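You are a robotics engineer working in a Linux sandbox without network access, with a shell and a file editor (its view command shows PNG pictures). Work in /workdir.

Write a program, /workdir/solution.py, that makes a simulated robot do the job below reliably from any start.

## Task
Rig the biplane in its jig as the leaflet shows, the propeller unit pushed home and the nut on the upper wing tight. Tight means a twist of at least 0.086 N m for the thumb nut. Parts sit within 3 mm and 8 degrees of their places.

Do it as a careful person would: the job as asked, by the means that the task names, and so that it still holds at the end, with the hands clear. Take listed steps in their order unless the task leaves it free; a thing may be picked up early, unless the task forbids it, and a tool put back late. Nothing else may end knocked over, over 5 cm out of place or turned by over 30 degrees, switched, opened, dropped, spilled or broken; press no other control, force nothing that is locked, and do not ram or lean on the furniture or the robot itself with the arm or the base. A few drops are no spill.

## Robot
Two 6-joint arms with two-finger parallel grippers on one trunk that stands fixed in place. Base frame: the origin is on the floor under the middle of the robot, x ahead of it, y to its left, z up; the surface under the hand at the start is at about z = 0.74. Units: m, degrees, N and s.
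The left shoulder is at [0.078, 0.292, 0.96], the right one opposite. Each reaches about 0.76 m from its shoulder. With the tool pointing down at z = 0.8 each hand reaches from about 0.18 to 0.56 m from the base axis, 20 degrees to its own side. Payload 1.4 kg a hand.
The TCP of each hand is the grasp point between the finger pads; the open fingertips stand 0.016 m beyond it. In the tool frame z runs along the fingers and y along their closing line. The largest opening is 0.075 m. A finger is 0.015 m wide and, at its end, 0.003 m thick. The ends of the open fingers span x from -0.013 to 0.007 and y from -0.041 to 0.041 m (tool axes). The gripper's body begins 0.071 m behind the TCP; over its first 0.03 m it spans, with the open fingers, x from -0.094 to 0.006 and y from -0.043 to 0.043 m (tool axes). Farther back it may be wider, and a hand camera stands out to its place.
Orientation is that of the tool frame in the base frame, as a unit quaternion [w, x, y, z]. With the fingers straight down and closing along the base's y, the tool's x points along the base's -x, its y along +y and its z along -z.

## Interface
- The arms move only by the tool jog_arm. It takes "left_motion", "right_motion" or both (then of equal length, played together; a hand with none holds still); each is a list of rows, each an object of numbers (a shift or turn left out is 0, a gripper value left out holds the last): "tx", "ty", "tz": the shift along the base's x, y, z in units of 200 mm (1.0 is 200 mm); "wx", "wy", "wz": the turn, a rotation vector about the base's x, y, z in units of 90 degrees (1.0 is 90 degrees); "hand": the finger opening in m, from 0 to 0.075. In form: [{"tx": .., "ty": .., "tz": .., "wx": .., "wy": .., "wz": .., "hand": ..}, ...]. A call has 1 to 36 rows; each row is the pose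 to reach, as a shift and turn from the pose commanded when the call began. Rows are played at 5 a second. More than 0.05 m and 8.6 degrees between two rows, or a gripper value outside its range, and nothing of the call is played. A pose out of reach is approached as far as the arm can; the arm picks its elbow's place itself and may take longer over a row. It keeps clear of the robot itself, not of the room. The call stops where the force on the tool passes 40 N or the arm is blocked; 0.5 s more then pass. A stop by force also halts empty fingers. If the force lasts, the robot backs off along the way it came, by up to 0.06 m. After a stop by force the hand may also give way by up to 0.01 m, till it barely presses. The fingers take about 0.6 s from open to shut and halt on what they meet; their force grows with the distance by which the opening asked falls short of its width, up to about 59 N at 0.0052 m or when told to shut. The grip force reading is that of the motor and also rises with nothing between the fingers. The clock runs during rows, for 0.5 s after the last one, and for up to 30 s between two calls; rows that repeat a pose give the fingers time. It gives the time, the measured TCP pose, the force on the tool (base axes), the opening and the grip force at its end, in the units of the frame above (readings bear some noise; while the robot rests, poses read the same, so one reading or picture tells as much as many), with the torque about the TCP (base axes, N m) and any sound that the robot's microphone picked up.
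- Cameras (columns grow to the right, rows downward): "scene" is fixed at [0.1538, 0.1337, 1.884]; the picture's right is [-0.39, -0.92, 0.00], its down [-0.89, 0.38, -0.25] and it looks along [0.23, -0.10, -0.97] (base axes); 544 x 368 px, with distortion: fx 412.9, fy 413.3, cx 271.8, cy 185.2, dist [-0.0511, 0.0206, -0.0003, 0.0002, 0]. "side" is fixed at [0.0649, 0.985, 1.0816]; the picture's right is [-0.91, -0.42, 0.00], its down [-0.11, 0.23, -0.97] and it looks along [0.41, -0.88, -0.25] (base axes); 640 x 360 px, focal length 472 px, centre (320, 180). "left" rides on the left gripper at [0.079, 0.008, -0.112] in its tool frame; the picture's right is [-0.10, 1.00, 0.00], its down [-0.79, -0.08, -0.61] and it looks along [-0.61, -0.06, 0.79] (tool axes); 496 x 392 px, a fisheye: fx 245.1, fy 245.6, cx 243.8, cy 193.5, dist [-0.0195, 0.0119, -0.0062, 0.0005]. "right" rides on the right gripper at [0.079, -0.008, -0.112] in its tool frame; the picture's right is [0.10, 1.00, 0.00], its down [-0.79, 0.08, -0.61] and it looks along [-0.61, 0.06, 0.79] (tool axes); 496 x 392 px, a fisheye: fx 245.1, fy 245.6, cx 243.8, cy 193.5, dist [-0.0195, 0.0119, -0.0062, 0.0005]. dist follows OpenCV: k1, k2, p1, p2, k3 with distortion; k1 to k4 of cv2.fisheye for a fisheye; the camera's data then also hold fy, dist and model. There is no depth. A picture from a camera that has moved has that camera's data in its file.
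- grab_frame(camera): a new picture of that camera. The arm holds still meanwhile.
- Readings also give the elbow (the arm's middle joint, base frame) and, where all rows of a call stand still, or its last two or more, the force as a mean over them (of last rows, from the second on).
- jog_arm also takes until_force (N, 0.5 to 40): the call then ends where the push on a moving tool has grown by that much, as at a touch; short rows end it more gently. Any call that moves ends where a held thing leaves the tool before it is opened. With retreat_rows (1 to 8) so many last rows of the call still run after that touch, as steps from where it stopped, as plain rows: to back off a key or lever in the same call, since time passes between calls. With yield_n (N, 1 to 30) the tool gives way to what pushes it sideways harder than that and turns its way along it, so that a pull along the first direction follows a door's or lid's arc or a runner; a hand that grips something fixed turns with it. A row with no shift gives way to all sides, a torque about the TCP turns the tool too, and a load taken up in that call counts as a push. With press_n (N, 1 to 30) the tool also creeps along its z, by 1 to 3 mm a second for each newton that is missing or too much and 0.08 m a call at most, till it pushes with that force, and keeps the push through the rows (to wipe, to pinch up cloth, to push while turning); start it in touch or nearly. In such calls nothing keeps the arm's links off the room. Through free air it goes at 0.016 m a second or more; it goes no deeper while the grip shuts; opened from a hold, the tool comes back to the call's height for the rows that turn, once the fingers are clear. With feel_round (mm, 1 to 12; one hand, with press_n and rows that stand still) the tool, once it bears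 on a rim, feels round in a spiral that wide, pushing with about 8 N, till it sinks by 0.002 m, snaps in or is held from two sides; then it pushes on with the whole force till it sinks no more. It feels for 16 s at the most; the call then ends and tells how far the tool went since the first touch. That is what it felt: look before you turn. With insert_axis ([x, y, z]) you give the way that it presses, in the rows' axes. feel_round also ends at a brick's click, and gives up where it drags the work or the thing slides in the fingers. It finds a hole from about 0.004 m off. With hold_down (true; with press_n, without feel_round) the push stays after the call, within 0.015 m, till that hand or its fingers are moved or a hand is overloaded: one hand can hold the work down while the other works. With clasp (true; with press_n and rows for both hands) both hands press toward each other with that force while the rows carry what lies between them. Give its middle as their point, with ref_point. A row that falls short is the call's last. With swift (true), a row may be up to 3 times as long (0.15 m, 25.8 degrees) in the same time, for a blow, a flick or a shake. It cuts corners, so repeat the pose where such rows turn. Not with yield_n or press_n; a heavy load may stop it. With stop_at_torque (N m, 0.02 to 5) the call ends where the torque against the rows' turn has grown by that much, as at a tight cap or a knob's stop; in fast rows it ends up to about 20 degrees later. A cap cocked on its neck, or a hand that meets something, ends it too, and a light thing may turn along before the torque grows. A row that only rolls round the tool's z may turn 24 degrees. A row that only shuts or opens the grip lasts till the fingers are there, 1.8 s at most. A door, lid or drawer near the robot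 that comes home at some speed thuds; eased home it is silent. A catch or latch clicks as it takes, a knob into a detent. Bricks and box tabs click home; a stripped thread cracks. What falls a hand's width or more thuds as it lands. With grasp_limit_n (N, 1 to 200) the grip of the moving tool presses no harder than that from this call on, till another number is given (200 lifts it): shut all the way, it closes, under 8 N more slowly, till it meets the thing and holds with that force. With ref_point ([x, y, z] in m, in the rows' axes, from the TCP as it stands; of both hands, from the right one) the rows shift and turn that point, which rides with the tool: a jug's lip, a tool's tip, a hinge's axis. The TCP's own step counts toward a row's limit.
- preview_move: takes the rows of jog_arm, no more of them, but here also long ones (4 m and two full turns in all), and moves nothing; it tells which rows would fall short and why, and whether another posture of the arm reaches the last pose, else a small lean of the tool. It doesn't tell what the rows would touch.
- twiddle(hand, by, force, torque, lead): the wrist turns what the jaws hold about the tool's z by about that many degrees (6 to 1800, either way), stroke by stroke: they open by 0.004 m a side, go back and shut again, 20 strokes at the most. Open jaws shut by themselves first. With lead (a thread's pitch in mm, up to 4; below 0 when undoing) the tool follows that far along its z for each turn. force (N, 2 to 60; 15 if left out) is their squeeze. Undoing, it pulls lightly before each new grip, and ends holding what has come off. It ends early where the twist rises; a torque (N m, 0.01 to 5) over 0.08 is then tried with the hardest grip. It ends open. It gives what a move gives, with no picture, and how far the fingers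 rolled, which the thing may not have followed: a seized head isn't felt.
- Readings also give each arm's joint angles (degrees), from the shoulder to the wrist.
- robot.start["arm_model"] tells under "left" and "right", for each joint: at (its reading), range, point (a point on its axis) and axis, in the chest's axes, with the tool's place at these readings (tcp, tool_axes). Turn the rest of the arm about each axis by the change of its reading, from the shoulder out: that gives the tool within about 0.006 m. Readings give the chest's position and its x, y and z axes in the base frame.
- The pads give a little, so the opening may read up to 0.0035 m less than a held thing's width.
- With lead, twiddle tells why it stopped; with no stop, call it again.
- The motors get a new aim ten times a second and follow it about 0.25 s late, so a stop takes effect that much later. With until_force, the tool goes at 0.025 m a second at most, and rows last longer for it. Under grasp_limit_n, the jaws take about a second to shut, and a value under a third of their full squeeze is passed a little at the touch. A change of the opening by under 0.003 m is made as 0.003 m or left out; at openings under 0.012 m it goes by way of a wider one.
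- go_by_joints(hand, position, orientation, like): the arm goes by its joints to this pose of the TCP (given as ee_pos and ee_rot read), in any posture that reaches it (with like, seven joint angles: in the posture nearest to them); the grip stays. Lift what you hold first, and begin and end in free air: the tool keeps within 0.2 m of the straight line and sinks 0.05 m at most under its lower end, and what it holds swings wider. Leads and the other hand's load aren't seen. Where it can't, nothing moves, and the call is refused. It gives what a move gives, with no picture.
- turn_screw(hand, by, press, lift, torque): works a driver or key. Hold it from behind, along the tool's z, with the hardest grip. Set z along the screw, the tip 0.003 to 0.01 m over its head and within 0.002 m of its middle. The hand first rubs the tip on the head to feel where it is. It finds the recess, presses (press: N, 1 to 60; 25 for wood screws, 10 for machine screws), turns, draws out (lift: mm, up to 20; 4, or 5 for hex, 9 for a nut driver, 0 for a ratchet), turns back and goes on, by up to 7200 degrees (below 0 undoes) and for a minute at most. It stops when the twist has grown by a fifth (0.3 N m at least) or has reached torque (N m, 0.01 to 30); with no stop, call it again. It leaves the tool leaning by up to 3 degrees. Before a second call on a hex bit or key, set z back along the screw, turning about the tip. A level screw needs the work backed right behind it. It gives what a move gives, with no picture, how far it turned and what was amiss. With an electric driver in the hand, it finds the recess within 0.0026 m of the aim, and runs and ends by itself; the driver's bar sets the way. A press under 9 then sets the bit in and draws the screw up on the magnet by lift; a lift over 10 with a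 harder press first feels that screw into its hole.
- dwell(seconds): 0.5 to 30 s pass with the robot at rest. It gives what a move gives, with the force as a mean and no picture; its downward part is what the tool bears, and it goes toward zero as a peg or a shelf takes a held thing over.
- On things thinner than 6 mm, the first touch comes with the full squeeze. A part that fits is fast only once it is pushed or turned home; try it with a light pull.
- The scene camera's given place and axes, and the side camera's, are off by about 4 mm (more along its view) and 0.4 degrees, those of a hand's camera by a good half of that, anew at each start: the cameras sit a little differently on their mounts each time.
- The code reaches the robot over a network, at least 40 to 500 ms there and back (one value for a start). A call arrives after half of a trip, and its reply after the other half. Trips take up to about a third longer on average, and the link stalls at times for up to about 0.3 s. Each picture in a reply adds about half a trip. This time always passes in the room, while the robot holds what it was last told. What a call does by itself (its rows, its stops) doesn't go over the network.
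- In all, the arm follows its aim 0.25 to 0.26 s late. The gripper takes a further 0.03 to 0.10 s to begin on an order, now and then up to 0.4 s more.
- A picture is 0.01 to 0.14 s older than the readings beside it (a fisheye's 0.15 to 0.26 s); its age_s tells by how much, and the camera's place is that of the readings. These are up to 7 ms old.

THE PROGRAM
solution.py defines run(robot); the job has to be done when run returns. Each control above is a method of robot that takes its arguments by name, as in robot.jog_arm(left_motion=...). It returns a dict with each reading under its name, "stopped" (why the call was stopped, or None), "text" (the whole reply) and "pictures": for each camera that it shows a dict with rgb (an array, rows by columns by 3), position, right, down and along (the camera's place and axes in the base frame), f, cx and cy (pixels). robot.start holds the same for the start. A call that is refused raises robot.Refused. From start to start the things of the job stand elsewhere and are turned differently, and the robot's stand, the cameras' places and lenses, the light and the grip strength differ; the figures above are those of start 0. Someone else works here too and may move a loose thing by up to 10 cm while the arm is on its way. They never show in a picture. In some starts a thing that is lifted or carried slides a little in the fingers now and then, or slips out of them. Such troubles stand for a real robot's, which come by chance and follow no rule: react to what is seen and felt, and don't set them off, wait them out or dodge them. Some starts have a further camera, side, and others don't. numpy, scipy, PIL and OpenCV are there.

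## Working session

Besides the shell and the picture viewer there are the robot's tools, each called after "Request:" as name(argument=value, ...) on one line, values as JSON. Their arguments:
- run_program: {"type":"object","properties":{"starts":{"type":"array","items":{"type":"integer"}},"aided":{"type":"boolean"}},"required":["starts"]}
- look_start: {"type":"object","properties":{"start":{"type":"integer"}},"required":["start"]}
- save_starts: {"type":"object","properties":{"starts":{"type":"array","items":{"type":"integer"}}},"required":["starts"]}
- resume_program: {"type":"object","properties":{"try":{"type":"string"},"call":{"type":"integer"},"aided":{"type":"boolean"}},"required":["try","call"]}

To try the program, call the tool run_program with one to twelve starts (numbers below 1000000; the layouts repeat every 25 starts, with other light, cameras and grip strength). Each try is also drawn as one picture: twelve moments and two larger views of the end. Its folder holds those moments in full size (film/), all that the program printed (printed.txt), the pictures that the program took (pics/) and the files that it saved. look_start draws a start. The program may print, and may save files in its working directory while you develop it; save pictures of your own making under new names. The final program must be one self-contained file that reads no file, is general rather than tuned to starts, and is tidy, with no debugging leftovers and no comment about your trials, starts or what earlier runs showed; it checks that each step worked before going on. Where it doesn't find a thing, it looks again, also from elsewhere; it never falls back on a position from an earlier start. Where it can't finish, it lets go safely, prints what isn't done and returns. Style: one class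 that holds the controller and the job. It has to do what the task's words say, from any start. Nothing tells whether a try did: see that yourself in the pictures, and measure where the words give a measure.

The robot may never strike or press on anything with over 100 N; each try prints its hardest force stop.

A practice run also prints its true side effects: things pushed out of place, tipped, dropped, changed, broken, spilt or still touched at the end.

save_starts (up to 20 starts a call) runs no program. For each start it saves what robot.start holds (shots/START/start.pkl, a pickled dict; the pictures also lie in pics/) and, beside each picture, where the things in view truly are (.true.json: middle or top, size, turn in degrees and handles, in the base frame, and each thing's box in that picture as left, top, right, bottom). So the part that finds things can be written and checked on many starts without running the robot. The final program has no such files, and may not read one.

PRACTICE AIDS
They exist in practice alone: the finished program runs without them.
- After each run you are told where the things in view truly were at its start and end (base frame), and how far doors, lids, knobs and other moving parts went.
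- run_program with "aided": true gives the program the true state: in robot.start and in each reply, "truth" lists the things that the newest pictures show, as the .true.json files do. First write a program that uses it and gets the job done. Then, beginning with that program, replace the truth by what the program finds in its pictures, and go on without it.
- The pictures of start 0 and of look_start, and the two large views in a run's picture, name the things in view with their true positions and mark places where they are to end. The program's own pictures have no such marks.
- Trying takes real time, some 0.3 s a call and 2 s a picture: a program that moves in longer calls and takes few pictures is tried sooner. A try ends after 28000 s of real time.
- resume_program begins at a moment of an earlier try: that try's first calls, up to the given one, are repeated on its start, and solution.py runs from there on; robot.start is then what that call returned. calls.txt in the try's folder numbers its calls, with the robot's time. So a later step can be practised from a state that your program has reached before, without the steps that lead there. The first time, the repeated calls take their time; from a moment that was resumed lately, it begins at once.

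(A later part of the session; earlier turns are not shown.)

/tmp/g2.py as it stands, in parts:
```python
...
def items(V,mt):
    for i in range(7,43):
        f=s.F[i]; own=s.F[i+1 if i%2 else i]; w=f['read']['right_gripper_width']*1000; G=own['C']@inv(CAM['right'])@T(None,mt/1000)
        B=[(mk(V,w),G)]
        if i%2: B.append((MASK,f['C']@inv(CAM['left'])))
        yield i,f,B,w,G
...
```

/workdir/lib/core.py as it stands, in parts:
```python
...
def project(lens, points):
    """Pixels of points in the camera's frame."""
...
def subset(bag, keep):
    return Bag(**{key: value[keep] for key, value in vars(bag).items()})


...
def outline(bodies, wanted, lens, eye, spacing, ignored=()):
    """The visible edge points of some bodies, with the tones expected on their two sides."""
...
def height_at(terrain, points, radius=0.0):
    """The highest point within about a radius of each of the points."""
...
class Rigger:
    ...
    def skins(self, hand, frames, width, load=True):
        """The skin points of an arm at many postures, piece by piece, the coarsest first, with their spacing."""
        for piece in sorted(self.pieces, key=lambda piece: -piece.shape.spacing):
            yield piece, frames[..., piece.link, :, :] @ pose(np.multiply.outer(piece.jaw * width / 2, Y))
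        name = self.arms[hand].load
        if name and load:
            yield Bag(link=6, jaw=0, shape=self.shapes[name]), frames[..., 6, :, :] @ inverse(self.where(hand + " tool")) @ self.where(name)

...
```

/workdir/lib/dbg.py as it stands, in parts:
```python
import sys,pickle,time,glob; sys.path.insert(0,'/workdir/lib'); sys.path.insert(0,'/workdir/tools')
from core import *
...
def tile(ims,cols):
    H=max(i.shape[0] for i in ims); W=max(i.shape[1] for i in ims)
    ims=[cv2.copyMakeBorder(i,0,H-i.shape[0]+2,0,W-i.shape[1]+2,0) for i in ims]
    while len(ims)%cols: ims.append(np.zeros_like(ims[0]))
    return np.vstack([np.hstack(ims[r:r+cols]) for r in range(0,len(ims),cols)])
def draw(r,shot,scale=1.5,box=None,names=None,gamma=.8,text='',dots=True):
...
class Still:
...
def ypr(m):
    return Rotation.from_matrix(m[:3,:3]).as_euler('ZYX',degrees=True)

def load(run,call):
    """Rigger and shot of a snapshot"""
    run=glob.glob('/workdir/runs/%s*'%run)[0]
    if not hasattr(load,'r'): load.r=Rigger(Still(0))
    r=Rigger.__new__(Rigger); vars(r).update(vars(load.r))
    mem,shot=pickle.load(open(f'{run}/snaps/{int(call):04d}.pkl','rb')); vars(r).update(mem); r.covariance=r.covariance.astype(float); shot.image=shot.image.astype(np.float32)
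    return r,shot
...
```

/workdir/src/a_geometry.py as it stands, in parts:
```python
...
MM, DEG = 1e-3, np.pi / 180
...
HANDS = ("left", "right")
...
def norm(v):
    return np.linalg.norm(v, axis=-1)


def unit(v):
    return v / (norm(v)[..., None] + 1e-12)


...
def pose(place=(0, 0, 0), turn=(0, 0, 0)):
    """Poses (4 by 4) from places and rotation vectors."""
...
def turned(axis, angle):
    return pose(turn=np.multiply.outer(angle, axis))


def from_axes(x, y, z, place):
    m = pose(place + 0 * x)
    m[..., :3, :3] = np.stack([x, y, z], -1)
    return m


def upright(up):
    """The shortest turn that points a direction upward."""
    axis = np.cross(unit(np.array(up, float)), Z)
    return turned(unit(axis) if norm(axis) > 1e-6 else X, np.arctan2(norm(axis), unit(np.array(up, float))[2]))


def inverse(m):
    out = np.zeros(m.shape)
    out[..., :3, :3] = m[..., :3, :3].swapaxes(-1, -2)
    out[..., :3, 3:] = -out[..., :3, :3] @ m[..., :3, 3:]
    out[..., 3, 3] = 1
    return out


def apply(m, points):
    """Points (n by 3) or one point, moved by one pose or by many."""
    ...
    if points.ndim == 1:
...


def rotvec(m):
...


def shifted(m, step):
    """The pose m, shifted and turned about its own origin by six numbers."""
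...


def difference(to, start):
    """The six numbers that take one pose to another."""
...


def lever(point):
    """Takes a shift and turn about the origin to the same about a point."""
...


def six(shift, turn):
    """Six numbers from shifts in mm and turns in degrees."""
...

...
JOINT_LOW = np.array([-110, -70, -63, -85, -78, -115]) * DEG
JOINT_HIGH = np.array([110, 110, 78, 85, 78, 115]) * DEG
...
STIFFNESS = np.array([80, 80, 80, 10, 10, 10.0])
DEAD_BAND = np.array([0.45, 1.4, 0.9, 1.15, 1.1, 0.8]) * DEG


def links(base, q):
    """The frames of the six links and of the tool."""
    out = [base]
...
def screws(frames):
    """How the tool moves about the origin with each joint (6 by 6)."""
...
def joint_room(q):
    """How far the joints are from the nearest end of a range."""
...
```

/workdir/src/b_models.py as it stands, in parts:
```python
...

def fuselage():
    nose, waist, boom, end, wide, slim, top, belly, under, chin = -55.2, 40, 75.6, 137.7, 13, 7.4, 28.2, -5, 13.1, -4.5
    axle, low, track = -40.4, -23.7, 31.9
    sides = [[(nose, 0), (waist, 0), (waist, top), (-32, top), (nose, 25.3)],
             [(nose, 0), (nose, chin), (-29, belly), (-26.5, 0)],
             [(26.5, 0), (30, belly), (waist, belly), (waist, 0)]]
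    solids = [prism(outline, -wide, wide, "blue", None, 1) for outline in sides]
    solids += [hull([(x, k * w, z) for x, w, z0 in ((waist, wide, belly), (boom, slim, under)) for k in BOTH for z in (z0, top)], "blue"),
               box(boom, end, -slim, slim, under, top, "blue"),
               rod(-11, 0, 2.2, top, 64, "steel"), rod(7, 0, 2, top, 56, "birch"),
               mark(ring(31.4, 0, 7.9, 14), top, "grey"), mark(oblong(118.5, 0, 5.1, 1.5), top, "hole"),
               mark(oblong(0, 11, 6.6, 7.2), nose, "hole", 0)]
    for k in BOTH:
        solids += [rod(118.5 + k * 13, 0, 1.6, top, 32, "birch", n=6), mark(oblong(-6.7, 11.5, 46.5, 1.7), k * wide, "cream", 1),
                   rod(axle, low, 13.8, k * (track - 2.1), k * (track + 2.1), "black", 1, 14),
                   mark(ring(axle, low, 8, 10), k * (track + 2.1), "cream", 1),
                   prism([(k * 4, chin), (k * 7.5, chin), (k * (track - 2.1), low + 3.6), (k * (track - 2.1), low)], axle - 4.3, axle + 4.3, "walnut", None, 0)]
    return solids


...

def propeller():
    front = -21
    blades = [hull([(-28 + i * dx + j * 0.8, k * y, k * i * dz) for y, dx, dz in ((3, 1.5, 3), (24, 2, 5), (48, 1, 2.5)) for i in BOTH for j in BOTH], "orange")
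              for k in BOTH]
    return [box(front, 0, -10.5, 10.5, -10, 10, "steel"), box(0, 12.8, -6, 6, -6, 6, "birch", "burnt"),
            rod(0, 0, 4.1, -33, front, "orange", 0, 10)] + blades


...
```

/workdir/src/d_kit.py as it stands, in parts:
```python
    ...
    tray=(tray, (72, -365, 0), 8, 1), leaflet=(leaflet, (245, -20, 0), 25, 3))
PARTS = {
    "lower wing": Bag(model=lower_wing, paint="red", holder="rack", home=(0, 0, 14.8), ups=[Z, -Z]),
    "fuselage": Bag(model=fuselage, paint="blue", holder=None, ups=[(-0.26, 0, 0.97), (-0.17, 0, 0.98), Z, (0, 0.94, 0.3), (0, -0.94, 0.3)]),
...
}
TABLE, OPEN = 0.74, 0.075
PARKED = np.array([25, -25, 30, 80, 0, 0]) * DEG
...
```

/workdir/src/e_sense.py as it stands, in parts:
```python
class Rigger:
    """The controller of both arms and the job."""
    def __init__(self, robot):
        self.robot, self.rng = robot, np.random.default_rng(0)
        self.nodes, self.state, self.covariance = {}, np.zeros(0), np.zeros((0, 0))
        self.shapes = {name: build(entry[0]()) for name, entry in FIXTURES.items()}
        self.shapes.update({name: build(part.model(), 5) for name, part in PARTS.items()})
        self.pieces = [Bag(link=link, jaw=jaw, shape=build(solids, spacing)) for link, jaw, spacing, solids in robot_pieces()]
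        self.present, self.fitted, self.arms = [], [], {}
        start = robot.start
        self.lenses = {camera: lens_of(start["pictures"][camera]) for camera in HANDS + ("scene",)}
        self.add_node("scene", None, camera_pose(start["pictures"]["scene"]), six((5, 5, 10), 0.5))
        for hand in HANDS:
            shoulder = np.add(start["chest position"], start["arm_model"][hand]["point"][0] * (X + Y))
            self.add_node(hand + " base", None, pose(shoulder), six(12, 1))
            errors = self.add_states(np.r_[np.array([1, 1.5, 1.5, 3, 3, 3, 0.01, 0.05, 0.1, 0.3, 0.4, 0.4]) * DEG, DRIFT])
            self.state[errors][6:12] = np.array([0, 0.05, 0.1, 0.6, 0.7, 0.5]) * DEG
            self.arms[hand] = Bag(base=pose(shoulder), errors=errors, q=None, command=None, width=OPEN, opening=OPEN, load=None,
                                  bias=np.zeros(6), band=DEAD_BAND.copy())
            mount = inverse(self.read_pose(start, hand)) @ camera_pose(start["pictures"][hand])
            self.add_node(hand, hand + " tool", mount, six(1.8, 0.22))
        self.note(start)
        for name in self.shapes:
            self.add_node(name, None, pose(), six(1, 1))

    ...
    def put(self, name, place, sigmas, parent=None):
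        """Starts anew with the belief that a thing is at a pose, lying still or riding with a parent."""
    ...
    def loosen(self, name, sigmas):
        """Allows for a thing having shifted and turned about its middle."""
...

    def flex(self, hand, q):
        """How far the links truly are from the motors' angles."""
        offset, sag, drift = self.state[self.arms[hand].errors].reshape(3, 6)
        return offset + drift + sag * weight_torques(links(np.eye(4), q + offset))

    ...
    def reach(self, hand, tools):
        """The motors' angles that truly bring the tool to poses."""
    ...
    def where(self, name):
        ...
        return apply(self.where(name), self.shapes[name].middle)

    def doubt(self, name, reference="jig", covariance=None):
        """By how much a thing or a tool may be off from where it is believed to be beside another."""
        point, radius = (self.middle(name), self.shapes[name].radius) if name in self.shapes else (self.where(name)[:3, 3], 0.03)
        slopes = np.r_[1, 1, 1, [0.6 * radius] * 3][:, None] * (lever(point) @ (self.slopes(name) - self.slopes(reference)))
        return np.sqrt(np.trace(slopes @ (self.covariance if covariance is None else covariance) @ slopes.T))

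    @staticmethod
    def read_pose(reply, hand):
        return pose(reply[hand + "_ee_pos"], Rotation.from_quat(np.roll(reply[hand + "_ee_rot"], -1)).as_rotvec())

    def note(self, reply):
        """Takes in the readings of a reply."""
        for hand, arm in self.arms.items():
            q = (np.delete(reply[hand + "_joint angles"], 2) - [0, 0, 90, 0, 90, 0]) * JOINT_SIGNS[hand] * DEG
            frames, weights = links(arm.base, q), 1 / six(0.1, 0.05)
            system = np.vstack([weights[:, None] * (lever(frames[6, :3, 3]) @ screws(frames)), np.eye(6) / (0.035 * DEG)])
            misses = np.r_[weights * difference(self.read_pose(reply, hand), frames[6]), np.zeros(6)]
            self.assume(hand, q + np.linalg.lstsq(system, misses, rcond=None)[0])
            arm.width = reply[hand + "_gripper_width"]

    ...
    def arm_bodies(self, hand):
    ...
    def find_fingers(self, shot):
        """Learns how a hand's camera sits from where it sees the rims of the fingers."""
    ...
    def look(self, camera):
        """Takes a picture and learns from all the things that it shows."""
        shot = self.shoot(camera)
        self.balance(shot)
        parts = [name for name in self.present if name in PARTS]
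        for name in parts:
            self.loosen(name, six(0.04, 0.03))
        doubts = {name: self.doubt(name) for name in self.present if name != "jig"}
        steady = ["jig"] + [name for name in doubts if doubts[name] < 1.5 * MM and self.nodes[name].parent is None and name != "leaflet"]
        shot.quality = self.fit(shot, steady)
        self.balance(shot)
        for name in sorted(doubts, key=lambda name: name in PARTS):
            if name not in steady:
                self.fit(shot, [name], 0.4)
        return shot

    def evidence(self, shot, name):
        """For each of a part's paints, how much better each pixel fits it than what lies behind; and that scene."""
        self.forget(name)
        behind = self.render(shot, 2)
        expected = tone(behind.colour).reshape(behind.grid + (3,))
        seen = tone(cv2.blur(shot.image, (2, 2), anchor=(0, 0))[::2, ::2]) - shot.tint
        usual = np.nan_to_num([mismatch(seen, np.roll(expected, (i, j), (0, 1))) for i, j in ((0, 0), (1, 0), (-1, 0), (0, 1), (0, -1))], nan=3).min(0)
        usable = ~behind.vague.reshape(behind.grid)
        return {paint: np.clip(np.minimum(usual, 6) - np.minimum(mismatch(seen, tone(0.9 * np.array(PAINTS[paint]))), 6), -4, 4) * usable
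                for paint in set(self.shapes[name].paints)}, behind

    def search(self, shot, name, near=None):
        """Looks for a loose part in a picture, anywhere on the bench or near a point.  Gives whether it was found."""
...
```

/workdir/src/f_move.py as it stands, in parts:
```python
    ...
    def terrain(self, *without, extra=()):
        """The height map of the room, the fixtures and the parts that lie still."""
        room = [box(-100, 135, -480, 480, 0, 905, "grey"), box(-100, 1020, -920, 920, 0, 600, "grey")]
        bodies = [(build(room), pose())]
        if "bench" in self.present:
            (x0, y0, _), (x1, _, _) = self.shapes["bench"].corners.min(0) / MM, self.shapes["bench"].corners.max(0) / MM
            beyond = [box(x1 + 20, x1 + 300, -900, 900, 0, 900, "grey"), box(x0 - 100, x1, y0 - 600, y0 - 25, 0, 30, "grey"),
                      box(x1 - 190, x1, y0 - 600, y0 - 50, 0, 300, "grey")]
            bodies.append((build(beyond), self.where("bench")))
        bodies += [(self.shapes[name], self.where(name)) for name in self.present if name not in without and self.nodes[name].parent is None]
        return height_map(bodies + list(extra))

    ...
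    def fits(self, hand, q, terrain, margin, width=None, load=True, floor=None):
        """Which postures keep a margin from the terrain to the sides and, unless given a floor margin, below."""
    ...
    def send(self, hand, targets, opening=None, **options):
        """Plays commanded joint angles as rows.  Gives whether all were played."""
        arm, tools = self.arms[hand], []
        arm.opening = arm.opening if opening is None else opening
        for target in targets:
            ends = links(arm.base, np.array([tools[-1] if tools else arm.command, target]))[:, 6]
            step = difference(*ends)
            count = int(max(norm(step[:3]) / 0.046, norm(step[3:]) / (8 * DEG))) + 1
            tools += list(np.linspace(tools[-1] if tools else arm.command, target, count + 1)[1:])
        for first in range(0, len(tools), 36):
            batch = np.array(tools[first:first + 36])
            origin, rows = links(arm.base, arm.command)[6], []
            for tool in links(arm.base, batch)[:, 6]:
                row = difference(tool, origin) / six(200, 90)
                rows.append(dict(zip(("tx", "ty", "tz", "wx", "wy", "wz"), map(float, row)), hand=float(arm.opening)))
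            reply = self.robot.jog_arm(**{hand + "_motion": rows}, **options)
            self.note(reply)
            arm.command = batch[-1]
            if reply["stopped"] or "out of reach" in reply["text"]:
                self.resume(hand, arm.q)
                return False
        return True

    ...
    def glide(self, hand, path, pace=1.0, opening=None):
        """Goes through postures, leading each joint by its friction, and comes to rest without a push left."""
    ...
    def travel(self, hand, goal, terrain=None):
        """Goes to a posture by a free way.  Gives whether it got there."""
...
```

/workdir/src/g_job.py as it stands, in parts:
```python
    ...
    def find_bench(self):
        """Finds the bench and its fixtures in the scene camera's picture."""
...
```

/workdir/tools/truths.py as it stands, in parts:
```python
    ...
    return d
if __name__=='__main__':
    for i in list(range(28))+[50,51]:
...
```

```bash
cd /workdir && python3 -c "
import pickle; s=pickle.load(open('shots/0/start.pkl','rb')); print(s['arm_model']['left']['range'], s['arm_model']['right']['range'])"; python3 tools/sn.py 010_start0 2 2.2 11:leaflet:150! 9:leaflet:140!
```

```text
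[[-148.0, 173.0], [-88.0, 118.0], [0.0, 0.0], [2.0, 175.0], [-88.0, 88.0], [2.0, 178.0], [-118.0, 118.0]] [[-148.0, 173.0], [-88.0, 118.0], [0.0, 0.0], [2.0, 175.0], [-88.0, 88.0], [2.0, 178.0], [-118.0, 118.0]]
```

```bash
cd /workdir
ls runs/009_start36/pics | wc -l; ls runs/002_start1/pics runs/004_start16/pics | head -40 | tr '\n' ' '
```

```text
94
runs/002_start1/pics: 000_left.json 000_left.png 000_right.json 000_right.png 000_scene.json 000_scene.png 000_side.json 000_side.png  runs/004_start16/pics: 000_left.json 000_left.png 000_right.json 000_right.png 000_scene.json 000_scene.png 000_side.json 000_side.png 004_left.json 004_left.png 006_left.json 006_left.png 008_left.json 008_left.png 010_left.json 010_left.png 013_left.json 013_left.png 015_left.json 015_left.png 020_right.json 020_right.png 022_right.json 022_right.png 025_right.json 025_right.png 027_right.json 027_right.png 029_right.json 
```

```bash
cd /workdir && cat > src/g_hold.py <<'EOF'

    # ---- fine moves

    def slide(self, hand, goal, pace=0.3, opening=None):
        """Takes the tool to a pose in a straight line."""
        start = self.where(hand + " tool")
        way = difference(goal, start)
        shares = np.linspace(0, 1, int(norm(way[:3]) / 0.01) + 2)[1:]
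        path = self.reach(hand, shifted(np.tile(start, (len(shares), 1, 1)), shares[:, None] * way))
        return self.glide(hand, np.clip(path, JOINT_LOW, JOINT_HIGH), pace, opening)

    def nudge(self, hand, step):
        """Moves joints a little, each by a short pulse beyond its friction, and learns how strong that has to be."""
        arm, ways = self.arms[hand], np.sign(step)
        before, side = arm.q, ((ways > 0).astype(int), np.arange(6))
        self.send(hand, [before + ways * arm.pulses[side] + step / PULSE_GAIN, before + step + arm.bias])
        moved = (arm.q - before) * ways
        change = 0.4 * (np.abs(step) - moved) / PULSE_GAIN + 0.15 * DEG * (moved < 0.04 * DEG)
        arm.pulses[side] = np.clip(arm.pulses[side] + np.abs(ways) * change, 0.5 * PULSE, 1.7 * PULSE)

    def settle(self, hand, goal, weights, tolerance, tries=10):
        """Nudges the joints that promise most till the tool is at a pose.  The weights rate a motion about the origin."""
        arm = self.arms[hand]
        for attempt in range(tries + 1):
            frames = self.frames(hand)
            miss = weights @ lever(-frames[6, :3, 3]) @ difference(goal, frames[6])
            if norm(miss) < tolerance or attempt == tries:
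                return norm(miss)
            slopes, choices = weights @ screws(frames), []
            sizes = (slopes**2).sum(0)
            for used in map(np.array, list(itertools.product((0, 1), repeat=6))[1:]):
                part = slopes * used
                step = np.linalg.solve(part.T @ part + np.diag(0.03 * sizes + 1e-7), part.T @ miss)
                choices.append((norm(miss - slopes @ step)**2 + sizes @ (used * SCATTER**2 + 0.03 * step**2), step))
            step = min(choices, key=lambda choice: choice[0])[1]
            if np.abs(step).max() > 0.9 * DEG or step[1]:
                self.glide(hand, [arm.q + step], 0.3)
            else:
                self.nudge(hand, step)

    # ---- choosing grips

    def grips(self, name, n):
        """Random ways to hold a part: the tool's poses in the part's frame, the widths, and what speaks against them."""
        sites = PARTS[name].sites
        which = self.rng.integers(len(sites), size=n)
        centre, spread, axis, width, slant, cost = (np.array(column, float)[which] for column in zip(*sites))
        offset, depth, tilt = self.rng.uniform(-1, 1, (n, 3)), self.rng.uniform(-4, 12, n), self.rng.uniform(-1, 1, n) * slant
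        axis = unit(axis * self.rng.normal(size=(n, 3)))
        along = unit(np.cross(axis, self.rng.normal(size=(n, 3))))
        centre = (centre + offset * spread) * MM
        turn = turned(Y, tilt * DEG) @ from_axes(np.cross(axis, along), axis, along, 0 * X)
        tool = pose(centre) @ turn @ pose(np.c_[2 - 0.15 * depth, 0 * depth, -depth] * MM)
        tip = depth + np.abs((turn[:, :3, 2] * axis).sum(1)) * width / 2
        cost = cost + 0.5 * (offset**2 * (spread > 0)).sum(1) + (tilt / 9)**2 + (np.maximum(tip - 6, 0) / 5)**2
        return subset(Bag(tool=tool, centre=centre, axis=axis, width=width * MM, cost=cost), tip < 13.5)

    def graspable(self, name, grips):
        """Which grips touch their part with the pads alone, with the jaws shut on it or open."""
        good = np.ones(len(grips.tool), bool)
        for piece in self.pieces:
            margin = 0.3 * piece.shape.spacing
            for extra in (margin + 0.8 * MM, 0.009)[:1 + abs(piece.jaw)] if piece.link == 6 else ():
                places = grips.tool[good] @ pose(np.multiply.outer(piece.jaw * (grips.width[good] / 2 + extra), Y))
                good[good] = ~touches(self.shapes[name], apply(places, piece.shape.skin), margin).any(1)
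        return good

    def rate(self, hand, places, grips, terrain, rise):
        """What speaks against grips on a part at these poses, from which it must be able to rise; infinite where they can't be had."""
        tools = places @ grips.tool
        q, backed, risen = (self.reach(hand, t) for t in (tools, tools @ pose(-0.035 * Z), pose(rise) @ tools))
        room = np.minimum(joint_room(q), np.minimum(joint_room(backed), joint_room(risen)) + 2 * DEG)
        cost = np.where(room > 2 * DEG, (np.maximum(12 - room / DEG, 0) / 7)**2 + 4.5, np.inf)
        widths = np.minimum(grips.width + 0.016, OPEN)
        for margin, floor in ((1 * MM, 0.5 * MM), (3 * MM, 2 * MM), (6 * MM, 4 * MM)):
            k = np.flatnonzero(np.isfinite(cost) if margin < 2 * MM else free)
            free = np.zeros(len(cost), bool)
            free[k] = self.fits(hand, q[k], terrain, margin, widths[k], False, floor)
            cost = np.where(free, cost - 1.5, np.inf if margin < 2 * MM else cost)
            if margin < 2 * MM:
                k = np.flatnonzero(free)
                free[k] = self.fits(hand, backed[k], terrain, 4 * MM, widths[k], False)
                cost[~free] = np.inf
        return cost + 1.5 * (1 + tools[:, 2, 2])

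    def rest_poses(self, name, terrain):
        """Free places on the bench where a part can be put down."""
        n, shape, part = 4000, self.shapes[name], PARTS[name]
        standing = upright(part.ups[0])
        points = apply(standing, shape.skin)
        feet = points[points[:, 2] < points[:, 2].min() + 1.2 * MM]
        spots = self.rng.uniform((-0.14, -0.45, 0), (0.2, 0.3, 0), (n, 3)) - points[:, 2].min() * Z
        places = self.where("jig") @ pose(spots, self.rng.uniform(-np.pi, np.pi, (n, 1)) * Z)
        soles, level = apply(places, feet), self.where("bench")[2, 3]
        around = np.stack([height_at(terrain, soles + 0.007 * step) for step in (X, -X, Y, -Y)], -1) - level
        on_bench = apply(inverse(self.where("bench")), soles)[..., 0].min(1) > self.shapes["bench"].corners[:, 0].min() + 0.014
        good = on_bench & (np.ptp(around, axis=2).max(1) < 1.5 * MM) & (around.min((1, 2)) > -2 * MM) & (around.max((1, 2)) < 6.5 * MM)
        places, lift = places[good], around[good].max((1, 2))
        places[:, 2, 3] += lift
        body = apply(places, points)
        clear = (np.maximum(body[..., 2] - 2 * MM, (level + lift + 1.5 * MM)[:, None]) > height_at(terrain, body, 0.014)).all(1)
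        return places[clear] @ standing

    def seat_of(self, name):
        seat = SEATS[name]
        return self.where(seat.on) @ pose(np.array(seat.at) * MM)

    def plan(self, name, coming=None):
        """Chooses a hand and a grip to take a part to its seat or, if none does or another part is to come first, to a resting place."""
        part, seat, here = PARTS[name], SEATS[name], self.where(name)
        first = [(self.shapes[coming], self.seat_of(coming))] if coming else []
        goal = self.seat_of(coming) @ pose(np.array(seat.at) * MM) if coming else self.seat_of(name)
        terrain, later = self.terrain(name), self.terrain(name, extra=first)
        grips = self.grips(name, 9000)
        twins = self.twins(name, len(grips.tool))
        way_out = -goal[:3, :3] @ seat.way * (seat.depth + 12) * MM
        takes = np.array([self.rate(hand, here, grips, terrain, 0.025 * Z) for hand in HANDS])
        puts = np.array([self.rate(hand, goal @ twins, grips, later, way_out) for hand in HANDS])
        k = np.flatnonzero(np.isfinite(np.minimum(takes, puts).min(0)))
        grips.cost[k[~self.graspable(name, subset(grips, k))]] = np.inf
        takes, puts = 0.6 * takes + grips.cost, puts + grips.cost
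        direct = takes + puts - np.where(np.isfinite(grips.cost), grips.cost, 0) + (np.inf if coming else 0)
        h, i = np.unravel_index(direct.argmin(), direct.shape)
        best = Bag(cost=direct[h, i], hand=HANDS[h], grip=subset(grips, i), twin=twins[i], rest=None)
        if best.cost < puts.min() + takes.min() + 4 or part.holder or not np.isfinite(takes.min()):
            return best if np.isfinite(best.cost) else None
        rests = self.rest_poses(name, later)[:90]
        (downs, choices), (ups, _) = (self.best_at(rests, grips, costs, later) for costs in (takes, puts))
        totals = downs + np.minimum(ups, 30 + 3 * norm(rotvec(rests @ inverse(goal)))) + 3
        if len(rests) and totals.min() < best.cost:
            h, i = choices[totals.argmin()]
            best = Bag(cost=totals.min(), hand=HANDS[h], grip=subset(grips, i), twin=np.eye(4), rest=rests[totals.argmin()])
        return best if np.isfinite(best.cost) else None

    def twins(self, name, n):
        """Random turns of a part that leave its shape as it is."""
        axis, count, flips = PARTS[name].symmetry
        turns = turned(axis, self.rng.integers(count, size=n) * 2 * np.pi / count)
        if flips and self.where(name)[2, 2] < 0.9:
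            turns = turns @ turned(X, self.rng.integers(2, size=n) * np.pi)
        return pose(self.shapes[name].middle) @ turns @ pose(-self.shapes[name].middle) if flips else turns

    def best_at(self, places, grips, costs, terrain):
        """For each pose of a part, the least cost among grips that are good elsewhere, with its hand and grip."""
        best, choices = np.full(len(places), np.inf), np.zeros((len(places), 2), int)
        for h, hand in enumerate(HANDS):
            order = np.argsort(costs[h] + self.rng.uniform(0, 3, costs.shape[1]))[:50]
            order = order[np.isfinite(costs[h, order])]
            if len(order) and len(places):
                rated = self.rate(hand, np.repeat(places, len(order), 0), subset(grips, np.tile(order, len(places))), terrain, 0.025 * Z)
                rated = 0.6 * rated.reshape(len(places), -1) + costs[h, order]
                better = rated.min(1) < best
                best[better], choices[better] = rated.min(1)[better], np.c_[np.full(len(places), h), order[rated.argmin(1)]][better]
        return best, choices

    # ---- holding

    def take(self, hand, name, grip):
        """Grips a part.  Gives whether it is in the hand."""
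        arm = self.arms[hand]
        arm.opening = min(grip.width + 0.018, OPEN)
        if not self.travel(hand, self.reach(hand, self.where(name) @ grip.tool @ pose(-0.035 * Z))):
            return False
        for back, tolerance in ((0.02, 2 * MM), (0.006, 1.5 * MM), (0, 1 * MM)):
            if not self.sees(self.look(hand), name):
                self.withdraw(hand)
                return False
            goal = self.where(name) @ grip.tool @ pose(-back * Z)
            self.slide(hand, goal)
            self.settle(hand, goal, np.diag([1, 1, 1, 0.03, 0.03, 0.03]) @ lever(goal[:3, 3]), tolerance, 6)
        self.send(hand, [arm.command] * 6, 0, grasp_limit_n=SQUEEZE)
        if not max(grip.width - 0.006, 0.0003) < arm.width < grip.width + 0.004:
            self.withdraw(hand, min(grip.width + 0.018, OPEN))
            self.loosen(name, six(3, 5))
            return False
        tool = self.where(hand + " tool")
        held = inverse(tool) @ self.where(name)
        centre, askew = apply(held, grip.centre), np.cross(held[:3, :3] @ grip.axis, grip.tool[:3, :3].T @ grip.axis)
        self.put(name, tool @ pose(centre * (X + Z), askew) @ pose(-centre) @ held, six((1.5, 1, 1.5), (2, 3, 2)), hand + " tool")
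        arm.load, arm.grip = name, grip
        return True

    def withdraw(self, hand, opening=None):
        """Opens the jaws, if asked to, and draws the hand back along its fingers."""
        if opening:
            self.send(hand, [self.arms[hand].q + self.arms[hand].bias] * 3, opening)
        self.slide(hand, self.where(hand + " tool") @ pose(-0.035 * Z))
EOF
git mv 2>/dev/null; mv src/g_job.py src/h_job.py
python3 - <<'EOF'
p='/workdir/src/d_kit.py'; s=open(p).read()
a=s.index('PARTS = {'); b=s.index('TABLE, OPEN')
s=s[:a]+'''

def site(centre, spread, axis, width, slant=0, cost=0):
    """Where a part can be gripped (mm), and how far the jaws may slant about the part's y (degrees)."""
    return centre, spread, axis, width, slant, cost


def part(model, paint, ups, sites, symmetry=(Z, 1, False), holder=None, home=None):
    """A part: the ways it can lie, its grips, its symmetry (axis, count, whether it flips) and its place in a holder."""
    return Bag(model=model, paint=paint, ups=ups, sites=sites, symmetry=symmetry, holder=holder, home=home)


WING_SITES = [site((0, 0, 2), (0, 85, 0), X, 52, 12)]
STRUT_SITES = [site((0, 0, 42), (3, 0, 12), Y, 3)]
PARTS = {
    "lower wing": part(lower_wing, "red", [Z, -Z], WING_SITES, holder="rack", home=(0, 0, 14.8)),
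    "fuselage": part(fuselage, "blue", [(-0.26, 0, 0.97), (-0.17, 0, 0.98), Z, (0, 0.94, 0.3), (0, -0.94, 0.3)],
                     [site((-5, 0, 18), (40, 0, 5), Y, 26)] * 3 + [site((95, 0, 22), (12, 0, 2), Y, 14.8, cost=2)]),
    "tailplane": part(tailplane, "red", [Z, -Z], [site((0.5, 0, 1.5), (0, 32, 0), X, 37.5, 18)], holder="rack", home=(162, 0, 14.8)),
    "fin": part(fin, "cream", [Y, -Y], [site((4, 0, 35), (7, 0, 8), Y, 3)], holder="tray", home=(0, -36, 5)),
    "propeller": part(propeller, "orange", [Z, -Z], [site((-11, 0, 1), (5, 0, 5), Y, 21)], (X, 2, False)),
    "pylon": part(pylon, "birch", [Z, Y, X], [site((0, 0, 12), (10, 0, 6), Y, 12), site((0, 0, 12), (0, 2, 6), X, 34, cost=1)], (Z, 2, True)),
    "left strut": part(strut, "walnut", [Y], STRUT_SITES, (Z, 2, False), "tray", (0, 36, 5)),
    "right strut": part(strut, "walnut", [Y], STRUT_SITES, (Z, 2, False), "tray", (0, 0, 5)),
    "upper wing": part(upper_wing, "cream", [Z, -Z], WING_SITES, holder="rack", home=(82, 0, 14.8)),
    "nut": part(nut, "yellow", [Z, Y], [site((0, 0, 7), (0, 0, 2), X + Y, 19)], (Z, 36, True)),
}

# Each part's seat: what it is on, where (mm), the way in, how deep that goes, and the part's points that have to meet their mates.
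SEATS = {
    "lower wing": Bag(on="jig", at=(0, 0, 44.7), way=-Z, depth=7, keys=[(-12, -55, 0), (-12, 55, 0)]),
    "fuselage": Bag(on="lower wing", at=(0, 0, 4), way=-Z, depth=5, keys=[(-26, 0, -5), (60, 0, 5)]),
    "tailplane": Bag(on="fuselage", at=(118.5, 0, 28.2), way=-Z, depth=3.8, keys=[(-13, 0, 0), (13, 0, 0)]),
    "fin": Bag(on="fuselage", at=(118.5, 0, 15.3), way=-Z, depth=15.9, keys=[(-6, 0, 0), (6, 0, 0)]),
    "propeller": Bag(on="fuselage", at=(-55.2, 0, 11), way=X, depth=12.8, keys=[(12.8, -6, 0), (12.8, 6, 0)]),
    "pylon": Bag(on="fuselage", at=(-2, 0, 28.2), way=-Z, depth=35.8, keys=[(-9, 0, 0), (9, 0, 0)]),
    "left strut": Bag(on="lower wing", at=(-2, 95.8, 4), way=-Z, depth=6.9, keys=[(-7, 0, 0), (7, 0, 0)]),
    "right strut": Bag(on="lower wing", at=(-2, -95.8, 4), way=-Z, depth=6.9, keys=[(-7, 0, 0), (7, 0, 0)]),
    "upper wing": Bag(on="fuselage", at=(-2, 0, 50.2), way=-Z, depth=13.8, keys=[(-9, 0, 0), (9, 0, 0), (0, -60, 0), (0, 60, 0)]),
    "nut": Bag(on="fuselage", at=(-11, 0, 54.2), way=-Z, depth=9.8, keys=[(0, 0, 0)]),
}
'''+s[b:]
s=s.replace("TABLE, OPEN = 0.74, 0.075","TABLE, OPEN, SQUEEZE = 0.74, 0.075, 30")
open(p,'w').write(s)
p='/workdir/src/a_geometry.py'; s=open(p).read()
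s=s.replace('''1.15, 1.1, 0.8]) * DEG
''','''1.15, 1.1, 0.8]) * DEG
PULSE = np.array([0.95, 2.6, 1.5, 1.5, 1.55, 1.15]) * DEG
PULSE_GAIN = np.array([0.38, 0.7, 0.45, 0.42, 0.45, 0.42])
SCATTER = np.array([0.06, 0.2, 0.22, 0.12, 0.07, 0.07]) * DEG
''')
open(p,'w').write(s)
p='/workdir/src/b_models.py'; s=open(p).read()
s+='''

def touches(shape, points, margin):
    """Which points lie within a margin of a model."""
    flat, found = points.reshape(-1, 3), np.zeros(points.size // 3, bool)
    near = np.flatnonzero(((flat > shape.corners.min(0) - margin) & (flat < shape.corners.max(0) + margin)).all(1))
    for solid in shape.solids:
        if not solid.flat:
            found[near] |= (flat[near] @ shape.normals[solid.faces].T < shape.offsets[solid.faces] + margin).all(1)
    return found.reshape(points.shape[:-1])
'''
open(p,'w').write(s)
p='/workdir/src/e_sense.py'; s=open(p).read()
s=s.replace("bias=np.zeros(6), band=DEAD_BAND.copy())","grip=None, bias=np.zeros(6), band=DEAD_BAND.copy(), pulses=np.array([PULSE, PULSE]))")
s=s.replace('''doubts[name] < 1.5 * MM and self.nodes[name].parent is None and name != "leaflet"]''','''doubts[name] < 1.5 * MM and name not in self.held() + ["leaflet"]]''')
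s=s.replace('''    def flex(self''','''    def held(self):
        return [arm.load for arm in self.arms.values()]

    def flex(self''')
s=s.replace('''    def evidence(self''','''    @staticmethod
    def sees(shot, name):
        """Whether a picture bears out that a thing is where it is believed to be."""
        return name in shot.seen and shot.seen[name].count > 5 and shot.seen[name].fit > 0.3

    def evidence(self''')
open(p,'w').write(s)
p='/workdir/src/f_move.py'; s=open(p).read()
s=s.replace("if name not in without and self.nodes[name].parent is None]","if name not in list(without) + self.held()]")
s=s.replace("        for target in targets:\n","        for target in np.clip(targets, JOINT_LOW - 2.5 * DEG, JOINT_HIGH + 2.5 * DEG):\n")
open(p,'w').write(s)
p='/workdir/src/h_job.py'; s=open(p).read()
s=s.replace('''        for hand in HANDS:
            self.look(hand)
''','''        for hand in HANDS:
            self.find_fingers(self.look(hand))
''')
open(p,'w').write(s)
EOF
python3 build.py; cat > /tmp/pl.py <<'EOF'
import sys; sys.path.insert(0,'/workdir/lib')
from dbg import *
from truths import truth
def setup(i):
    r=Rigger(Still(i)); shot=r.find_bench()
    for n,p in PARTS.items():
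        if not p.holder: r.search(shot,n)
    for n in('pylon','nut','propeller'):
        if n in r.present:
            m=r.where(n); k=np.abs(m[2,:3]).argmax(); up=np.sign(m[2,k])*m[:3,k]; m[:3,:3]=upright(up)[:3,:3]@m[:3,:3]; r.put(n,m,six(1,1))
    return r
def show(r,n,p):
    if p is None: return '%s NONE'%n[:7]
    t=(r.seat_of(n)@p.twin if p.rest is None else p.rest)@p.grip.tool
    return '%s %s%s %.1f L%.0f'%(n[:7],p.hand[0],'' if p.rest is None else '>rest',p.cost,np.degrees(np.arccos(-t[2,2])))
if __name__=='__main__':
  for i in map(int,sys.argv[1:]):
    r=setup(i); t=time.time(); o=[]
    p=r.plan('fuselage','lower wing'); o.append(show(r,'fuselage',p))
    if p: r.put('fuselage',p.rest,six(1,1))
    for n in PARTS:
        if n not in r.present: o.append(n+' unseen'); continue
        for k in range(3):
            p=r.plan(n); o.append(show(r,n,p))
            if p is None or p.rest is None: break
            r.put(n,p.rest,six(1,1))
        r.put(n,r.seat_of(n),six(1,1))
    print(i,' | '.join(o),'%.0fs'%(time.time()-t),flush=True)
EOF
python3 /tmp/pl.py 0 1
```

```text
0 fuselag l>rest 3.4 L34 | lower w l 0.6 L1 | fuselag l 0.1 L15 | tailpla NONE | fin NONE | propell r 2.5 L41 | pylon r 1.6 L61 | left st r 5.2 L63 | right s r 0.1 L14 | upper w l 0.8 L2 | nut r>rest 12.1 L36 | nut l 4.4 L16 16s
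1 fuselag r>rest 3.5 L2 | lower w l 1.1 L2 | fuselag l 0.1 L1 | tailpla NONE | fin r 0.5 L35 | propell r 2.8 L22 | pylon NONE | left st r 0.2 L24 | right s r 0.0 L3 | upper w l 1.1 L34 | nut unseen 14s
```

```bash
cd /workdir && cat > /tmp/pl2.py <<'EOF'
import sys; sys.path.insert(0,'/tmp')
from pl import *
names=[a.replace('_',' ') for a in sys.argv[1].split(',')]
for i in map(int,sys.argv[2:]):
    r=setup(i); print(i,r.where('jig')[:3,3])
    for n in PARTS:
        if n not in r.present: continue
        if n in names:
            g=r.grips(n,40000); tw=r.twins(n,len(g.tool)); ok=r.graspable(n,g); g=subset(g,ok); tw=tw[ok]; T=r.terrain(n); seat=SEATS[n]
            o='  %s graspable %.2f'%(n,ok.mean())
            for h in HANDS:
                a=r.rate(h,r.where(n),g,T,.025*Z); b=r.rate(h,r.seat_of(n)@tw,g,T,-np.array(seat.way)*(seat.depth+12)*MM)
                ra=joint_room(r.reach(h,r.where(n)@g.tool))>2*DEG; rb=joint_room(r.reach(h,r.seat_of(n)@tw@g.tool))>2*DEG
                o+=' | %s ik %d %d both %d; ok %d %d both %d min %.1f'%(h,ra.sum(),rb.sum(),(ra&rb).sum(),np.isfinite(a).sum(),np.isfinite(b).sum(),np.isfinite(a+b).sum(),(a+b+g.cost).min())
            print(o)
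        r.put(n,r.seat_of(n),six(1,1))
EOF
python3 /tmp/pl2.py tailplane,fin,pylon 0 1 2 4 6 16
```

```text
0 [0.48 0.11 0.74]
  tailplane graspable 0.51 | left ik 3221 1806 both 689; ok 73 435 both 0 min inf | right ik 0 569 both 0; ok 0 58 both 0 min inf
  fin graspable 1.00 | left ik 0 3897 both 0; ok 0 945 both 0 min inf | right ik 4262 3129 both 1048; ok 2343 0 both 0 min inf
  pylon graspable 1.00 | left ik 2707 7429 both 103; ok 909 1947 both 32 min 1.8 | right ik 4576 3535 both 535; ok 1672 587 both 88 min 1.6
1 [0.42 0.01 0.74]
  tailplane graspable 0.50 | left ik 5219 2205 both 1169; ok 169 523 both 1 min 6.9 | right ik 0 1802 both 0; ok 0 395 both 0 min inf
  fin graspable 1.00 | left ik 0 3969 both 0; ok 0 926 both 0 min inf | right ik 4615 3828 both 2634; ok 3225 761 both 758 min 0.5
  pylon graspable 1.00 | left ik 6108 5391 both 2556; ok 0 1449 both 0 min inf | right ik 6322 5125 both 2397; ok 0 1349 both 0 min inf
2 [ 0.46 -0.09  0.74]
  tailplane graspable 0.51 | left ik 3433 873 both 228; ok 123 76 both 0 min inf | right ik 146 2426 both 70; ok 0 508 both 0 min inf
  fin graspable 1.00 | left ik 0 3152 both 0; ok 0 84 both 0 min inf | right ik 4373 3964 both 3354; ok 2471 970 both 961 min 0.3
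  pylon graspable 1.00 | left ik 0 3938 both 0; ok 0 767 both 0 min inf | right ik 2133 7122 both 528; ok 0 1816 both 0 min inf
4 [ 0.42 -0.1   0.74]
  tailplane graspable 0.51 | left ik 5054 1187 both 501; ok 142 170 both 0 min inf | right ik 898 3768 both 446; ok 0 1071 both 0 min inf
  fin graspable 1.00 | left ik 0 3265 both 0; ok 0 220 both 0 min inf | right ik 4681 4337 both 3812; ok 2651 1491 both 1338 min 0.1
  pylon graspable 1.00 | left ik 0 4163 both 0; ok 0 791 both 0 min inf | right ik 2741 7450 both 680; ok 171 1873 both 0 min inf
6 [0.48 0.02 0.74]
  tailplane graspable 0.51 | left ik 3118 1231 both 448; ok 97 243 both 0 min inf | right ik 0 1175 both 0; ok 0 220 both 0 min inf
  fin graspable 1.00 | left ik 0 3575 both 0; ok 0 511 both 0 min inf | right ik 4326 3422 both 2118; ok 1987 248 both 138 min 1.2
  pylon graspable 1.00 | left ik 1773 5706 both 711; ok 192 1694 both 86 min 2.0 | right ik 9128 4313 both 1266; ok 2609 1039 both 283 min 0.4
16 [ 0.52 -0.03  0.74]
  tailplane graspable 0.51 | left ik 1468 0 both 0; ok 1 0 both 0 min inf | right ik 0 0 both 0; ok 0 0 both 0 min inf
  fin graspable 1.00 | left ik 0 0 both 0; ok 0 0 both 0 min inf | right ik 3974 0 both 0; ok 1843 0 both 0 min inf
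  pylon graspable 1.00 | left ik 1844 0 both 0; ok 852 0 both 0 min inf | right ik 8801 0 both 0; ok 2866 0 both 0 min inf
```

```bash
cd /workdir && cat > /tmp/pl3.py <<'EOF'
import sys; sys.path.insert(0,'/tmp')
from pl import *
for i in (1,2,16):
    r=setup(i); print(i,r.present[6:]); 
    for n in('pylon','leaflet','fuselage'):
        if n in r.present: m=inverse(r.where('jig'))@r.where(n); print(n,m[:3,3]/MM,ypr(m))
    g=r.grips('pylon',9000); T=r.terrain('pylon'); t=time.time(); q=r.reach('right',r.where('pylon')@g.tool); print(time.time()-t); q=q[joint_room(q)>2*DEG]; fr=r.frames('right',q)
    for piece,places in r.skins('right',fr,np.full(len(q),.03)):
        P=apply(places,piece.shape.skin); print(piece.link,piece.jaw,len(piece.shape.skin),'%.2f'%((P[...,2]-height_at(T,P,.001+.45*piece.shape.spacing)).min(1)>.001).mean(),end=' | ')
    print()
EOF
python3 /tmp/pl3.py; cat > /tmp/c1.py <<'EOF'
import sys; sys.path.insert(0,'/workdir/lib')
from dbg import *
ims=[]
for run,c,h in (('010_start0',7,'right'),('010_start0',3,'right'),('010_start9',3,'right'),('010_start9',3,'left')):
    r,shot=load(run,c); B=r.arm_bodies(h); p=apply(r.where(h+' tool'),(0.03,0,-.1))
    P=apply(inverse(r.where(shot.camera)),p); u=np.round(project(shot.lens,P)).astype(int); hh=int(.15/norm(P)*shot.lens.focal[0]); s=450/(2*hh)
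    im=draw(r,shot,s,(u[0]-hh,u[1]-hh,u[0]+hh,u[1]+hh),dots=False,gamma=.6)
    if shot.camera in HANDS: im=im[::-1,::-1].copy()
    e=outline(B,[6,7,8],shot.lens,r.where(shot.camera),1.5)
    for v in (e.pixel-(u-hh)+.5)*s-.5: cv2.circle(im,tuple(np.int32(v)),1,(0,255,255),-1)
    ims.append(im)
cv2.imwrite('v/a.png',tile(ims,4))
EOF
python3 /tmp/c1.py
```

```text
1 ['tailplane', 'fin', 'left strut', 'right strut', 'upper wing', 'leaflet', 'fuselage', 'propeller', 'pylon']
pylon [-104.98  -30.94    1.6 ] [-91.66  -0.    -0.  ]
leaflet [241.46 -48.73  -0.11] [-1.2   0.25 -0.01]
fuselage [  50.88 -226.75   22.24] [107.23  11.33  -2.13]
0.03158211708068848
1 0 48 1.00 | 2 0 89 0.94 | 3 0 104 0.87 | 6 0 62 0.85 | 6 -1 81 0.84 | 6 1 81 0.98 | 6 0 274 0.74 | 6 -1 126 0.96 | 6 1 126 0.96 | 6 -1 216 0.46 | 6 1 216 0.46 | 
2 ['tailplane', 'fin', 'left strut', 'right strut', 'upper wing', 'leaflet', 'fuselage', 'propeller', 'pylon', 'nut']
pylon [ 173.29 -289.03   17.38] [ -5.14 -90.   -80.3 ]
leaflet [235.68  85.12  -0.24] [2.6  0.55 0.09]
fuselage [ -16.97 -255.98   27.24] [177.46  15.87   5.09]
0.02927708625793457
1 0 48 1.00 | 2 0 89 0.00 | 3 0 104 0.00 | 6 0 62 0.00 | 6 -1 81 0.49 | 6 1 81 0.50 | 6 0 274 0.00 | 6 -1 126 0.49 | 6 1 126 0.51 | 6 -1 216 0.49 | 6 1 216 0.51 | 
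16 ['tailplane', 'fin', 'left strut', 'right strut', 'upper wing', 'leaflet', 'propeller', 'pylon', 'nut']
pylon [-105.66 -108.86    1.96] [44.7  0.   0. ]
leaflet [238.14 -53.4   -0.23] [1.21 0.52 0.22]
0.03440141677856445
1 0 48 1.00 | 2 0 89 1.00 | 3 0 104 0.93 | 6 0 62 0.94 | 6 -1 81 0.76 | 6 1 81 0.86 | 6 0 274 0.77 | 6 -1 126 0.86 | 6 1 126 0.86 | 6 -1 216 0.48 | 6 1 216 0.48 | 
```

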